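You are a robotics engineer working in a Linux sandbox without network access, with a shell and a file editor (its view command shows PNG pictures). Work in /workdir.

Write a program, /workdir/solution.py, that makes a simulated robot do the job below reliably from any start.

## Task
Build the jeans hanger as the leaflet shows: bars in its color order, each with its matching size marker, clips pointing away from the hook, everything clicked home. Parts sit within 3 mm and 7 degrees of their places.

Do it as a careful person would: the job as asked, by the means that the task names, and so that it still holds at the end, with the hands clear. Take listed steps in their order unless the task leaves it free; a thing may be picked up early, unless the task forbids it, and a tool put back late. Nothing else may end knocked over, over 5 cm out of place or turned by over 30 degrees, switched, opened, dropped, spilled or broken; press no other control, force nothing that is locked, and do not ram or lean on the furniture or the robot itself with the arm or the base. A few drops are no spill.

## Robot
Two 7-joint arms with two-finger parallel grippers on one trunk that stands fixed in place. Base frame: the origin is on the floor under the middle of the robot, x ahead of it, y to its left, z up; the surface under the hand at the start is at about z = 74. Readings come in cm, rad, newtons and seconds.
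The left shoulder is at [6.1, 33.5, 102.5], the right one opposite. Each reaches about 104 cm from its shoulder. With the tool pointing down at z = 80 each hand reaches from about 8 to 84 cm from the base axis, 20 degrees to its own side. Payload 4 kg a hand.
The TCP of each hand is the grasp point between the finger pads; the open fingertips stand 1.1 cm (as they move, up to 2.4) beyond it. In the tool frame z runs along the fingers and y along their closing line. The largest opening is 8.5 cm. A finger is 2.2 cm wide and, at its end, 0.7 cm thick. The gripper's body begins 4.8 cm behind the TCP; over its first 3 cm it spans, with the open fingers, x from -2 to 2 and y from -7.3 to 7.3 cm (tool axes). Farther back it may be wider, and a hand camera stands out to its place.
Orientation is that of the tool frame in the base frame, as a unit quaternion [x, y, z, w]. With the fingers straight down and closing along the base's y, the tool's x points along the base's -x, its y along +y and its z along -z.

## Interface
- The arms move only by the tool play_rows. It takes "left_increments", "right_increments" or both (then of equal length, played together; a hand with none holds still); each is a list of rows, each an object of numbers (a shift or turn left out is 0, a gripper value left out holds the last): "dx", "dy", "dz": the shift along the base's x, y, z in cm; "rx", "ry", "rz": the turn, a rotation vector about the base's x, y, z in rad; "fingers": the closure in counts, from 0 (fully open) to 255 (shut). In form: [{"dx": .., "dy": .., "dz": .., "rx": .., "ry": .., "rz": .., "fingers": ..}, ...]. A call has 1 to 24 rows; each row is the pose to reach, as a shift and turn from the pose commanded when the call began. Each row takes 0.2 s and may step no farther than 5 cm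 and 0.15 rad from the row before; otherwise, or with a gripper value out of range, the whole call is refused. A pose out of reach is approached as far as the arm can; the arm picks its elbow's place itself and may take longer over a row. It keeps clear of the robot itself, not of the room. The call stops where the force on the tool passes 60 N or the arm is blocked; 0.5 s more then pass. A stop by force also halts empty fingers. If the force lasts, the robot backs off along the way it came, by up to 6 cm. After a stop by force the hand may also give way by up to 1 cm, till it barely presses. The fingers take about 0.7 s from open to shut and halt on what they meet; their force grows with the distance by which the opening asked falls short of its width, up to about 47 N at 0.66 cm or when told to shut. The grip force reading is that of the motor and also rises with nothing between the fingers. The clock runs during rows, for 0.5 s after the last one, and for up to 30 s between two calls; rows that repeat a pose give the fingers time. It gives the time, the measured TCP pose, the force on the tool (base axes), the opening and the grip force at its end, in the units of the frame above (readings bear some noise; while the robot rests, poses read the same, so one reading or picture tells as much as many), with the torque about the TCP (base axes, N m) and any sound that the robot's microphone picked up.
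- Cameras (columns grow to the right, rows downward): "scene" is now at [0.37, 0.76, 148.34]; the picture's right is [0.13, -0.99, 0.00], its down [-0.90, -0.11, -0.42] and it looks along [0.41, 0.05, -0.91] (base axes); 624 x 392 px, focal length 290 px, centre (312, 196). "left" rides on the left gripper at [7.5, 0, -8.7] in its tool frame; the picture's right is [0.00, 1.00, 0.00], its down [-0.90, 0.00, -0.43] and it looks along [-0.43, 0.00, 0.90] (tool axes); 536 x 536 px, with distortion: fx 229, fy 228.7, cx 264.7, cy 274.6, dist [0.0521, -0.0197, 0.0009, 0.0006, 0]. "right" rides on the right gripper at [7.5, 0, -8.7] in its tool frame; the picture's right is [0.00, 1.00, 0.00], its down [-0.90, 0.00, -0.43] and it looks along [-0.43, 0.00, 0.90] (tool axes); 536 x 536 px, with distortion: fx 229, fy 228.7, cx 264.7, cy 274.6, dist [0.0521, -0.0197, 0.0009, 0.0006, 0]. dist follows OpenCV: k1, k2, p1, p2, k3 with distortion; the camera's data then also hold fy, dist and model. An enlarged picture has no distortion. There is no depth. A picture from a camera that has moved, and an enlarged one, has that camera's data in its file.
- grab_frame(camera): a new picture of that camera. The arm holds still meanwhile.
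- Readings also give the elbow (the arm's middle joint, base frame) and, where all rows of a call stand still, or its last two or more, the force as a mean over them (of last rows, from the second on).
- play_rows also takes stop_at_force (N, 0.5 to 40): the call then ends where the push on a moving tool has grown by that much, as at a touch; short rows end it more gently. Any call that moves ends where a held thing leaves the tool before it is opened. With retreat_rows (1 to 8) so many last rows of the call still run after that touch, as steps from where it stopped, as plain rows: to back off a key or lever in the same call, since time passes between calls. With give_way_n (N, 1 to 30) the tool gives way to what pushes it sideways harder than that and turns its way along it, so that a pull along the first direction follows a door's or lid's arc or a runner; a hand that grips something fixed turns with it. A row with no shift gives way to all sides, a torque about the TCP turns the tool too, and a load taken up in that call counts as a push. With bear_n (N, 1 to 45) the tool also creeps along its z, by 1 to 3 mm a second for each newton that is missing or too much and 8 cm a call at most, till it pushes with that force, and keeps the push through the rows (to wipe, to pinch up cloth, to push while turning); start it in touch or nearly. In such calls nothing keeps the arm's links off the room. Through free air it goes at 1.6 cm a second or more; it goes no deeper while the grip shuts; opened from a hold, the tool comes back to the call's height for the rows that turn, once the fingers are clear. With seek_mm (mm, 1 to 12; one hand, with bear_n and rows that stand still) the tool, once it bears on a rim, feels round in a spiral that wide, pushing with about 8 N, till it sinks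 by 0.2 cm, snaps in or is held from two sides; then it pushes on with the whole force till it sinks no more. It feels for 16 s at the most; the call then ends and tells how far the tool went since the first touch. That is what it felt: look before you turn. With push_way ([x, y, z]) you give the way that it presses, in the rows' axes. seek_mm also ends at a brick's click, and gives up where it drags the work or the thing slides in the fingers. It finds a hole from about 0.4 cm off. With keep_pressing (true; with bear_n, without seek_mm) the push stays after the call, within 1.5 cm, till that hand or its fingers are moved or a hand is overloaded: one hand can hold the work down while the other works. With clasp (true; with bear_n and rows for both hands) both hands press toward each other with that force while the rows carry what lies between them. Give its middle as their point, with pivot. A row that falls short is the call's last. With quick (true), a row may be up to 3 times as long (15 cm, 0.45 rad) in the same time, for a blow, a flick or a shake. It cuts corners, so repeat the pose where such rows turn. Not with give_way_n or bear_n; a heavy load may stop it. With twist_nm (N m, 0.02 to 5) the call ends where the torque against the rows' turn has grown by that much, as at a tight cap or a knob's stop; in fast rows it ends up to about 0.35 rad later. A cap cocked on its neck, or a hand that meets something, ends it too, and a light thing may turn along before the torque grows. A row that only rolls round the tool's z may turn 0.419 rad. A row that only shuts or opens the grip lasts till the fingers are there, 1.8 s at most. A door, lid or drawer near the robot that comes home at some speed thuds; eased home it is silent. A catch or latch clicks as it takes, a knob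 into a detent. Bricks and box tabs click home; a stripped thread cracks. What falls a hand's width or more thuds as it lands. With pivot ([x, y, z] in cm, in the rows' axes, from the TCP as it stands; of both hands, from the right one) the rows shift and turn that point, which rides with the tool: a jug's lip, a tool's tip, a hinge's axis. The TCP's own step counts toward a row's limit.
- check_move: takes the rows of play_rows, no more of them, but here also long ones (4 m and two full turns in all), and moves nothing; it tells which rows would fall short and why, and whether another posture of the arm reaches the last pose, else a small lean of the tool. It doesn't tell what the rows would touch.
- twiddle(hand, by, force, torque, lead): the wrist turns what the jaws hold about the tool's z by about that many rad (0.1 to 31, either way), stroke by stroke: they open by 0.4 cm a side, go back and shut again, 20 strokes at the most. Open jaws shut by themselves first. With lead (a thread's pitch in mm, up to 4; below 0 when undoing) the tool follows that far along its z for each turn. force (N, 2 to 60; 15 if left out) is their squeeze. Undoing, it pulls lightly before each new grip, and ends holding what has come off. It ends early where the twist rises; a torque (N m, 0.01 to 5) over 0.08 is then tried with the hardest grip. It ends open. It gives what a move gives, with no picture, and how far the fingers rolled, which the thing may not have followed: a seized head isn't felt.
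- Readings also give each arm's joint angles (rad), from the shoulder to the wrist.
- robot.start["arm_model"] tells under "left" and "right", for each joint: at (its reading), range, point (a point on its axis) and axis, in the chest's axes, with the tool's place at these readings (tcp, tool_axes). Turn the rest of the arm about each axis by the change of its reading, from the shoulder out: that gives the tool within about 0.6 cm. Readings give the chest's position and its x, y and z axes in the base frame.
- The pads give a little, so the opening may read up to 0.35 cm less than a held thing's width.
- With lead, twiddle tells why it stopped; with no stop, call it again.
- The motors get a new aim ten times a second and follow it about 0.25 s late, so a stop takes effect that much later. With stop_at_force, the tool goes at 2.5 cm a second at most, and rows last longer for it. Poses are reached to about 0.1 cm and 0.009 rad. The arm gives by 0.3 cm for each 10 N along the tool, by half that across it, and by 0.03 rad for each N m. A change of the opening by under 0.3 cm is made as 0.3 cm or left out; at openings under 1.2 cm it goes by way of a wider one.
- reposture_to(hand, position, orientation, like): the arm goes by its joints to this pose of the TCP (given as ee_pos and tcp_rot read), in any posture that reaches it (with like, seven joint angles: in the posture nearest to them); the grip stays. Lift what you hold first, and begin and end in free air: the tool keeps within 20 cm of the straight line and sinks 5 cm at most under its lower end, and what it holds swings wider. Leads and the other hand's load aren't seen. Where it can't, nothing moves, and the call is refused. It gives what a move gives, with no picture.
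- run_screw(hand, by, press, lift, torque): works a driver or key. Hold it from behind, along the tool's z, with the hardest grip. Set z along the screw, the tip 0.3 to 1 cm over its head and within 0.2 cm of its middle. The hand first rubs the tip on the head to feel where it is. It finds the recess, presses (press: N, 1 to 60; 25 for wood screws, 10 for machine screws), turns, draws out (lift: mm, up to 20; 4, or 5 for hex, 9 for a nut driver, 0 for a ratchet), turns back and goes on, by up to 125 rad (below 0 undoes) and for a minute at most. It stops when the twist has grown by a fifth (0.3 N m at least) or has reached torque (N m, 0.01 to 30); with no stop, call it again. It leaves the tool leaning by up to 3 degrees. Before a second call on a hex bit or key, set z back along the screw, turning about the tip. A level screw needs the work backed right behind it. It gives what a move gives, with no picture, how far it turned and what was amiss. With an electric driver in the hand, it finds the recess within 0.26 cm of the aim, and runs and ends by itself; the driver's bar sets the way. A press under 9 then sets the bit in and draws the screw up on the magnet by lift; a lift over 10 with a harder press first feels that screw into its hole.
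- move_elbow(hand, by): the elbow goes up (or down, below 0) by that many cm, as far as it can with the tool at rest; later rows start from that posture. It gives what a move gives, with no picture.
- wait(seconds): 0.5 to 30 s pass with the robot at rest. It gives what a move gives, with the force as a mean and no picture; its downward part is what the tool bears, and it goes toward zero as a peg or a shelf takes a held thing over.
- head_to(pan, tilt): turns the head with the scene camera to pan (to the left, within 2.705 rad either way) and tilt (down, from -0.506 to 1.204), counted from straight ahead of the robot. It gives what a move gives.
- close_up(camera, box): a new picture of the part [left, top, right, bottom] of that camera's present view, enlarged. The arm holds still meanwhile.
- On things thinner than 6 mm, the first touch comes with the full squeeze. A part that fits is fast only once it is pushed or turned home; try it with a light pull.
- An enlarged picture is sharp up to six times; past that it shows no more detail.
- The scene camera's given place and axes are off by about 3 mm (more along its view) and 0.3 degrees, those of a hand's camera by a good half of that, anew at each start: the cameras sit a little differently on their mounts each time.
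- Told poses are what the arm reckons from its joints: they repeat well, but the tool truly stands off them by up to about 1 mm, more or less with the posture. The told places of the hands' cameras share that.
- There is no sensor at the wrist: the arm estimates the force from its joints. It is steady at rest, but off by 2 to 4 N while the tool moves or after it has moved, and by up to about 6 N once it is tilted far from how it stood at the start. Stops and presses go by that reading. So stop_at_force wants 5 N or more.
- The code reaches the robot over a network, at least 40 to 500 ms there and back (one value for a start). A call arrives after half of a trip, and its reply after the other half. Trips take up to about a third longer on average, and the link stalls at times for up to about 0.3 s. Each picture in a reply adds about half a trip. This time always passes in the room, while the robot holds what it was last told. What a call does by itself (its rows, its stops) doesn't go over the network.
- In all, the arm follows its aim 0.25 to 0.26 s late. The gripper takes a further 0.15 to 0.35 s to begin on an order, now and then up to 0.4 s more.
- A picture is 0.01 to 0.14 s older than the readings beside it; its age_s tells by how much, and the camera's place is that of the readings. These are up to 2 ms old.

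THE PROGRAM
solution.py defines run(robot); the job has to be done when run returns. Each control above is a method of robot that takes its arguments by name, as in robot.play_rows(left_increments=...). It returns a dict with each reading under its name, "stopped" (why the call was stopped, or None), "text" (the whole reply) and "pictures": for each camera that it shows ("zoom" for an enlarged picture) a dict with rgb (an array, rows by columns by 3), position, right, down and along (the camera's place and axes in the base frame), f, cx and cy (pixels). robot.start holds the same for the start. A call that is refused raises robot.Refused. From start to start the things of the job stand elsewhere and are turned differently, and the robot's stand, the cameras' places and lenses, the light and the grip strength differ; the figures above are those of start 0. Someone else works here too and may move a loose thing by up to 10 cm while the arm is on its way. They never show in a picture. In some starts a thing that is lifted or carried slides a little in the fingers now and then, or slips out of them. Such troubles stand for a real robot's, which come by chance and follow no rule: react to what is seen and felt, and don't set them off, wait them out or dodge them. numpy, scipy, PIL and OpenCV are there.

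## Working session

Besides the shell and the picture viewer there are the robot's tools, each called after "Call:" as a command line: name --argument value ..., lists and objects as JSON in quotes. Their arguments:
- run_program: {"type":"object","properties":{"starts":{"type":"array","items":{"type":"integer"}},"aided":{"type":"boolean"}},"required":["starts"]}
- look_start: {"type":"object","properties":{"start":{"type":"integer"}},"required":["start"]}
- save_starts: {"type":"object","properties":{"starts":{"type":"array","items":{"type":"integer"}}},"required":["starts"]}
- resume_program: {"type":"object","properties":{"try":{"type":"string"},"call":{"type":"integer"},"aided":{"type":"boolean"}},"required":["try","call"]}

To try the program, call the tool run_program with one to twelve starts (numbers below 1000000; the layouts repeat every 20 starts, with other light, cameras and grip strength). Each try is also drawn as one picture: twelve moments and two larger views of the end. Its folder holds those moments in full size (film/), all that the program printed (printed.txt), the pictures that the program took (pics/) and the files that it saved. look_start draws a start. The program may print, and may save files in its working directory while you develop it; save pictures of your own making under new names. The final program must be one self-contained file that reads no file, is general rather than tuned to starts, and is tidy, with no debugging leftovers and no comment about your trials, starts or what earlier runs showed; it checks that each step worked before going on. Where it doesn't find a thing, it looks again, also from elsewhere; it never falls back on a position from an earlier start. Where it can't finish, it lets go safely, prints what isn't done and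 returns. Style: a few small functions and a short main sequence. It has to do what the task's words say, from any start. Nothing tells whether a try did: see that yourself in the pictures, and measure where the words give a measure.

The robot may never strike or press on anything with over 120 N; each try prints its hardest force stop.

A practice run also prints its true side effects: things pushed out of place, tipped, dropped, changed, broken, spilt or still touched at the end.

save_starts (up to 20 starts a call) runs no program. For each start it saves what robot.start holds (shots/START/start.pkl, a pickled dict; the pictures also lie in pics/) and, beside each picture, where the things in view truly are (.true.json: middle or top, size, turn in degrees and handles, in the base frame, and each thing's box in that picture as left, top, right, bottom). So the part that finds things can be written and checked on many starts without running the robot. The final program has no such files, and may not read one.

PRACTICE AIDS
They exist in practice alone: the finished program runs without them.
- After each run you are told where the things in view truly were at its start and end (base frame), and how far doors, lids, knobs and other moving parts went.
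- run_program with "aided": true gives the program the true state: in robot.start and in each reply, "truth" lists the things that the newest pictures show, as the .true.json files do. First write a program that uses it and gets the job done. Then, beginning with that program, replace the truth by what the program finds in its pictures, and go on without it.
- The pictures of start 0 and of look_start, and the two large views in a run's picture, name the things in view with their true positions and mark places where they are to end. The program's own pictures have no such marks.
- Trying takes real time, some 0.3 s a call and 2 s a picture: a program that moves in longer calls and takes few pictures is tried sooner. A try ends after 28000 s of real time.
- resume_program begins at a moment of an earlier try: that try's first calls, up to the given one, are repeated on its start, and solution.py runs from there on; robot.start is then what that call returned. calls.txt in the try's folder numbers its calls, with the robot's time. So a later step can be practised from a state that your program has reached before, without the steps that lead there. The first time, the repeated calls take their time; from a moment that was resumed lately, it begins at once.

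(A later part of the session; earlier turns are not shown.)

View /tmp/a.png

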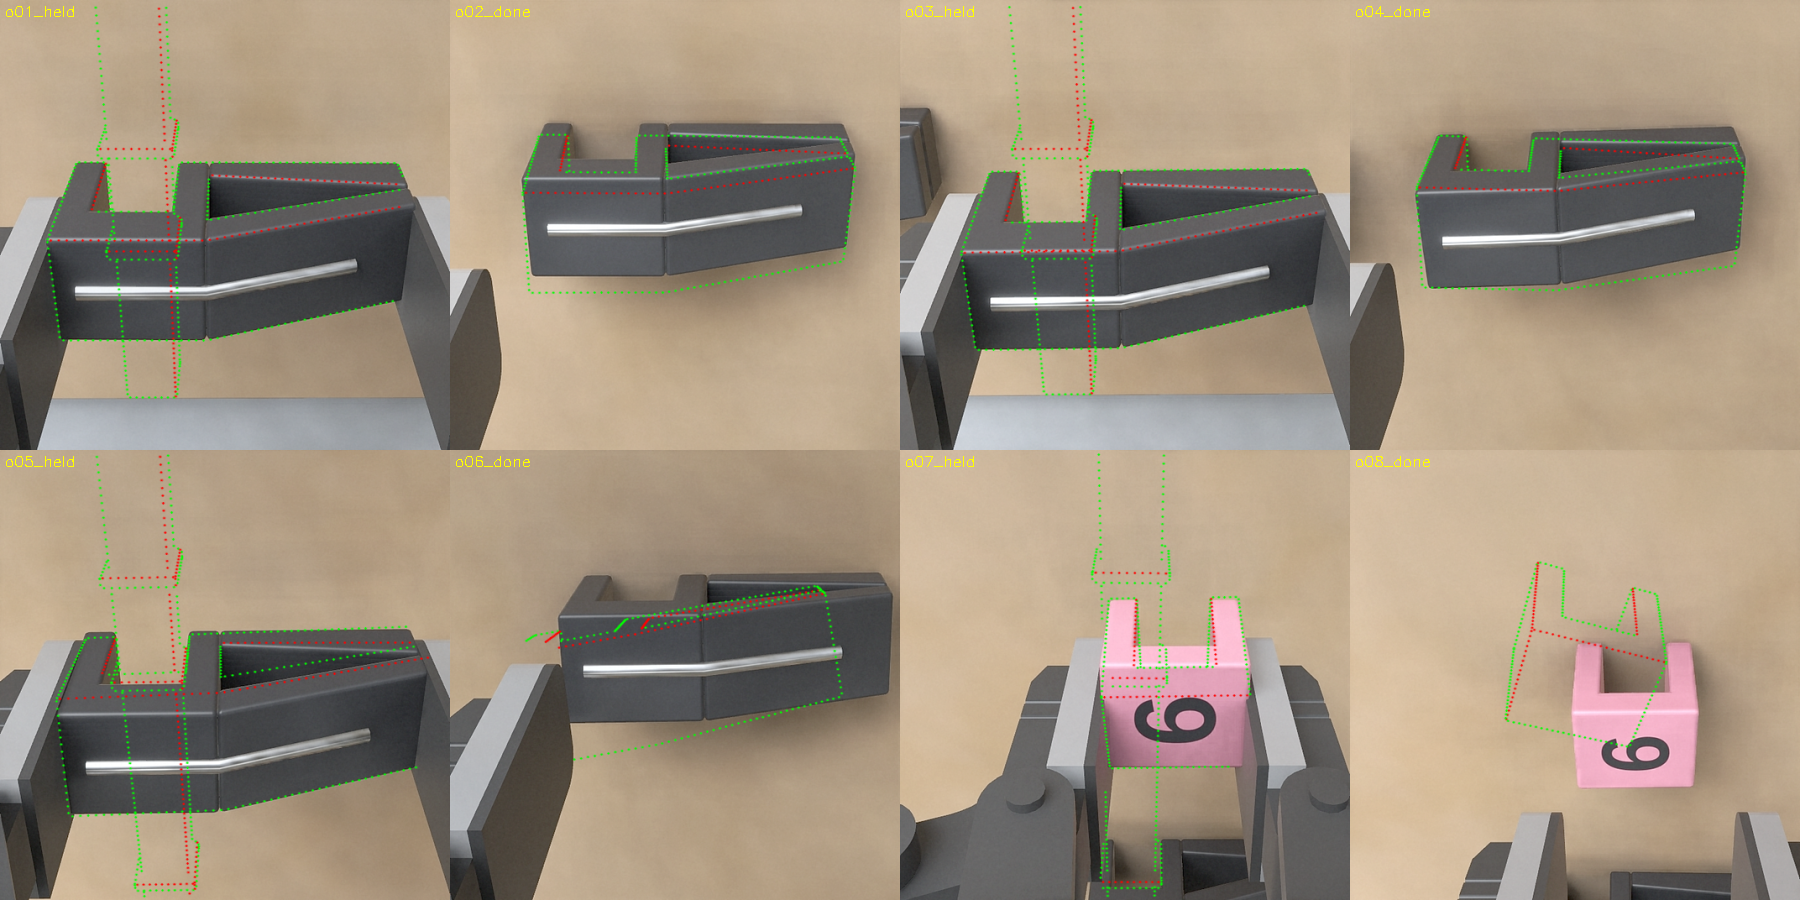

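```bash
cd /workdir; ls; ls src dev runs; wc -l src/*; cat src/a_geometry.py
```

```text
dev
pics
runs
shots
solution.py
src
start0
dev:
e1.py
e2.py
e3.py
e4.py
e5.py
e6.py
explib.py
explib2.py
explib3.py
f1.py
f2.py
f3.py
f4.py
f5.py
fitdims.py
meas.py
mont.py

runs:
002_start1
003_start0
004_start0
005_start0
006_start0
007_start0
008_start0
009_start0

src:
a_geometry.py
b_camera.py
c_parts.py
   97 src/a_geometry.py
   97 src/b_camera.py
   43 src/c_parts.py
  237 total
import cv2
import numpy as np
from scipy.spatial.transform import Rotation

X, Y, Z = np.eye(3)


# ---------------------------------------------------------------- poses (4 x 4 matrices, cm and rad)

def pose(position=(0, 0, 0), turn=(0, 0, 0)):
    matrix = np.eye(4)
    turn = np.asarray(turn, float)
    matrix[:3, :3] = turn if turn.ndim == 2 else cv2.Rodrigues(turn)[0]
    matrix[:3, 3] = position
    return matrix


def inverse(matrix):
    return pose(-matrix[:3, 3] @ matrix[:3, :3], matrix[:3, :3].T)


def apply(matrix, points):
    return np.asarray(points) @ matrix[:3, :3].T + matrix[:3, 3]


def turn_between(start, end):
    return Rotation.from_matrix(end[:3, :3] @ start[:3, :3].T).as_rotvec()


def nudged(matrix, shift=(0, 0, 0), turn=(0, 0, 0), about=None):
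    """The pose turned about a point (its own origin if none is given) and shifted, in the outer axes."""
    about = matrix[:3, 3] if about is None else about
    return pose(about + shift, turn) @ pose(-about) @ matrix


def unit(vectors):
    return vectors / np.maximum(np.linalg.norm(vectors, axis=-1, keepdims=True), 1e-9)


# ---------------------------------------------------------------- shapes

FACES = np.array([[0, 1, 2], [4, 5, 6], [0, 1, 5], [1, 2, 6], [2, 3, 7], [3, 0, 4]])
EDGES = np.array([[i + a, (i + 1) % 4 + a, a // 4, 2 + i] for a in (0, 4) for i in range(4)]
                 + [[i, i + 4, 2 + i, 2 + (i - 1) % 4] for i in range(4)])


def prism(outline, low, high, axis=2):
    """The eight corners of a four-sided outline drawn out along an axis."""
    return np.vstack([np.insert(np.array(outline, float), axis, level, axis=1) for level in (low, high)])


def box(x0, x1, y0, y1, z0, z1):
    return prism([(x0, y0), (x1, y0), (x1, y1), (x0, y1)], z0, z1)


def planes_of(blocks):
    a, b, c = (blocks[:, FACES[:, i]] for i in range(3))
    normals = unit(np.cross(b - a, c - a))
    normals *= np.sign(np.sum(normals * (a - blocks.mean(1, keepdims=True)), -1, keepdims=True))
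    return normals, np.sum(normals * a, -1)


def depth_outside(planes, points):
    """For each point and block, about how far the point lies outside it (below 0: inside)."""
    normals, offsets = planes
    return ((points @ normals.reshape(-1, 3).T).reshape(len(points), -1, 6) - offsets).max(2)


def ray_blocked(planes, points, ends):
    normals, offsets = planes
    flat, shape = normals.reshape(-1, 3).T, (len(points), -1, 6)
    room = offsets - (points @ flat).reshape(shape)
    speed = ((ends - points) @ flat).reshape(shape)
    when = room / np.where(np.abs(speed) < 1e-9, 1e-9, speed)
    enter = np.where(speed <= -1e-9, when, 0).max(2)
    return (np.maximum(enter, 0) < np.where(speed > -1e-9, when, 1).min(2)).any(1)


class Shape:
    """A rigid body made of convex blocks, with points along its outer edges."""

    def __init__(self, blocks, spacing=0.12, bevel=0.04):
        self.blocks, self.bevel = np.array(blocks), bevel
        self.planes = planes_of(self.blocks)
        self.corners = self.blocks.reshape(-1, 3)
        samples = []
        for k, (block, normals) in enumerate(zip(self.blocks, self.planes[0])):
            for e, (i, j, first, second) in enumerate(EDGES):
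                count = max(1, round(np.linalg.norm(block[j] - block[i]) / spacing))
                samples += [np.r_[block[i] + t * (block[j] - block[i]), normals[first], normals[second], k, e, t]
                            for t in (np.arange(count) + 0.5) / count]
        samples = np.array(samples)
        points, first, second = samples[:, :3], samples[:, 3:6], samples[:, 6:9]
        outer = np.all([depth_outside(self.planes, points + 0.02 * (a * first + b * second)).min(1) > 0
                        for a, b in ((1, 1), (1, -1), (-1, 1))], axis=0)
        self.points, self.first, self.second = points[outer], first[outer], second[outer]
        self.index = samples[outer, 9:]
```

```bash
cd /workdir; cat src/b_camera.py src/c_parts.py
```

```text
# ---------------------------------------------------------------- pictures and fitting shapes to them

class View:
    """An undistorted picture. `mount` is a 4 x 4 correction of the told camera pose, shared by a camera's views."""

    def __init__(self, picture, mount):
        self.rgb, self.mount = np.ascontiguousarray(picture["rgb"]), mount
        axes = np.column_stack([picture[k] for k in ("right", "down", "along")])
        self.told = pose(picture["position"], Rotation.from_matrix(axes).as_matrix())
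        self.f, self.centre = picture["f"], np.array([picture["cx"], picture["cy"]]) - 0.5
        self.size = np.array(self.rgb.shape[1::-1])
        self.tone = cv2.GaussianBlur(np.sqrt(self.rgb.astype(np.float32) / 255 + 0.01), (0, 0), 0.8)
        self.screens = np.zeros((0, 8, 3))

    @property
    def pose(self):
        return self.told @ self.mount

    def pixels(self, points):
        local = apply(inverse(self.pose), points)
        return self.centre + self.f * local[..., :2] / np.maximum(local[..., 2:], 0.5)

    def on_level(self, pixels, height):
        pixels = np.asarray(pixels, float)
        rays = np.insert((pixels - self.centre) / self.f, 2, 1, axis=-1) @ self.pose[:3, :3].T
        return self.pose[:3, 3] + rays * (height - self.pose[2, 3]) / rays[..., 2:]

    def scale(self, point):
        """Pixels per cm at that point."""
        return self.f / max(apply(inverse(self.pose), point)[2], 0.5)

    def holds(self, pixels, margin=3):
        return np.all((pixels >= margin) & (pixels < self.size - margin - 1), axis=-1)

    def outline(self, blocks):
        mask = np.zeros(self.rgb.shape[:2], np.uint8)
        for corners in self.pixels(blocks):
            cv2.fillConvexPoly(mask, cv2.convexHull(np.int32(np.round(corners * 8))), 1, shift=3)
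        return mask


def sample(image, pixels):
    pixels = np.float32(pixels)
    return cv2.remap(image, pixels[..., 0], pixels[..., 1], cv2.INTER_LINEAR, borderMode=cv2.BORDER_REPLICATE)


def seen_edges(view, shape, place, others):
    """The shape's edge points that the view shows: indices, places, outward directions, and which are outlines."""
    eye = apply(inverse(place), view.pose[:3, 3])
    sight = unit(eye - shape.points)
    facing = np.array([np.sum(sight * shape.first, 1), np.sum(sight * shape.second, 1)])
    out = shape.first + shape.second
    across = unit(np.cross(np.cross(shape.first, shape.second), sight))
    across *= np.sign(np.sum(across * out, 1, keepdims=True) + 1e-9)
    rim = facing.min(0) < 0.04
    corner = out / (1 + np.sum(shape.first * shape.second, 1, keepdims=True))
    points = shape.points + shape.bevel * (np.where(rim[:, None], across, unit(out)) - corner)
    keep = np.flatnonzero((facing.max(0) > 0.04) & view.holds(view.pixels(apply(place, points))))
    if len(keep):
        keep = keep[~ray_blocked(shape.planes, shape.points[keep] + 0.01 * out[keep], eye)]
    screens = np.concatenate([view.screens, *others])
    if len(keep) and len(screens):
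        keep = keep[~ray_blocked(planes_of(screens), apply(place, shape.points[keep] + 0.01 * out[keep]),
                                 view.pose[:3, 3])]
    along = np.cross(shape.first[keep], shape.second[keep]) @ place[:3, :3].T
    return keep, apply(place, points[keep]), along, across[keep] @ place[:3, :3].T, rim[keep]


def find_edges(view, pixels, normals, reach):
    """Searches across each predicted edge for the picture's own: its offset in pixels and its contrast."""
    steps = np.arange(-reach - 2, reach + 3)
    line = pixels[:, None] + steps[:, None] * normals[:, None]
    sideways = normals[:, None, ::-1] * (1.5, -1.5)
    profile = sum(sample(view.tone, line + k * sideways) for k in (-1, 0, 1)) / 3
    slope = np.linalg.norm(profile[:, 2:] - profile[:, :-2], axis=2)
    before, here, after = slope[:, :-2], slope[:, 1:-1], slope[:, 2:]
    merit = np.where((here >= before) & (here > after), np.sqrt(here), 0) * np.exp(-(steps[2:-2] / reach) ** 2)
    pick = np.arange(len(pixels)), merit.argmax(1)
    bend = np.minimum(before[pick] - 2 * here[pick] + after[pick], -1e-6)
    offset = steps[2:-2][pick[1]] + np.clip(0.5 * (before[pick] - after[pick]) / bend, -0.5, 0.5)
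    return offset, np.where(merit[pick] > 0, here[pick], 0)


def edge_terms(view, shape, place, reach, others=()):
    """Per edge point: its place, the pixel shift per cm moved, the misfit in pixels and a weight."""
    keep, points, along, across, rim = seen_edges(view, shape, place, others)
    if not len(keep):
        return np.zeros((0, 3)), np.zeros((0, 3)), np.zeros(0), np.zeros(0), keep
    pixels = view.pixels(points)
    normals = unit(view.pixels(points + 0.01 * along) - pixels)[:, ::-1] * (1, -1)
    slopes = np.stack([np.sum((view.pixels(points + 0.01 * e) - pixels) * normals, 1) for e in (X, Y, Z)], 1) * 100
    span = max(2, int(round(reach * view.scale(points.mean(0)))))
    offset, contrast = find_edges(view, pixels, normals, span)
    weight = np.clip((contrast - 0.02) / 0.06, 0, 1) * np.where(rim, 1, 0.5) / (1 + (offset / (0.4 * span)) ** 2)
    return points, slopes, offset, weight, keep


# ---------------------------------------------------------------- the kit
# Each part's axes are those it has in the built hanger: x away from the hook, y along the bars, z up from its foot.

POCKETS = -7.15 + 7.5 * np.arange(4)
CLIP_SEAT = 8.45


def mirrored(blocks):
    return blocks + [block * (1, -1, 1) for block in blocks]


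def frame_blocks():
    ends = np.r_[-9.15, np.add.outer(POCKETS, (-0.65, 0.65)).ravel(), 17.35]
    side = [box(-17.35, -13.15, 1.15, 2.2, 0.4, 1.6), box(-17.35, -16.5, 0.37, 1.15, 0.4, 1.6),
            prism([(-14.95, 2.2), (-13.15, 2.2), (-9.15, 12.8), (-10.9, 12.8)], 0, 1.6),
            prism([(-10.9, 12.8), (-9.15, 12.8), (-9.15, 14.7), (-10.15, 14.7)], 0, 1.6),
            box(-9.15, 17.35, 14.05, 14.7, 0, 1.6), box(-9.15, 17.35, 12.8, 14.05, 0, 0.8)]
    side += [box(a, b, 12.8, 14.05, 0.8, 1.6) for a, b in ends.reshape(-1, 2)]
    return mirrored(side) + [box(-17.35, -13.15, -2.2, 2.2, 0, 0.4), box(-14, -13.15, -1.15, 1.15, 0.4, 1.6),
                             box(-17.35, -16.5, -0.37, 0.37, 0.4, 0.8)]


def saddle_blocks(half, top):
    return [box(-half, -0.65, -1, 1, 0, 1.6), box(0.65, half, -1, 1, 0, 1.6), box(-half, half, -1, 1, 1.6, top)]


def wire_blocks():
    path = np.array([(-1.2, 0), (-3.1, 0), (-3.9, 1.5), (-4.9, 2.5), (-6.15, 2.8), (-7.4, 2.5), (-8.45, 1.65),
                     (-9, 0.5), (-9, -0.8), (-8.4, -1.95), (-7.35, -2.7), (-6.5, -2.8)])
    sides = 0.18 * unit(np.diff(path, axis=0))[:, ::-1] * (1, -1)
    return [prism([a + s, b + s, b - s, a - s], 0.65, 1.0) for a, b, s in zip(path, path[1:], sides)]


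FRAME = Shape(frame_blocks(), 0.2, 0.05)
BAR = Shape([box(-0.6, 0.6, -14, 14, 0, 1.2)]
            + mirrored([box(-0.76, 0.76, y - 0.14, y + 0.14, 0, 1.4) for y in (1.22, 7.23, 9.67)]), 0.15, 0.12)
CLIP = Shape(saddle_blocks(1.2, 2.4) + [prism([(1.2, 0), (4.6, 0), (4.6, 0.77), (1.2, 0.47)], -1, 1, 1),
                                        prism([(1.2, 1.84), (4.6, 0.87), (4.6, 1.39), (1.2, 2.4)], -1, 1, 1)])
MARKER = Shape(saddle_blocks(1.15, 2.2), 0.1)
PLUG = Shape([box(-1.2, 1.2, -1.1, 1.1, 0.12, 2.2)], 0.1, 0.01)
HOOK = Shape([PLUG.blocks[0], box(-6.6, -5.4, -3.4, -2.2, 0, 1.35)] + wire_blocks(), 0.15, 0.1)
```

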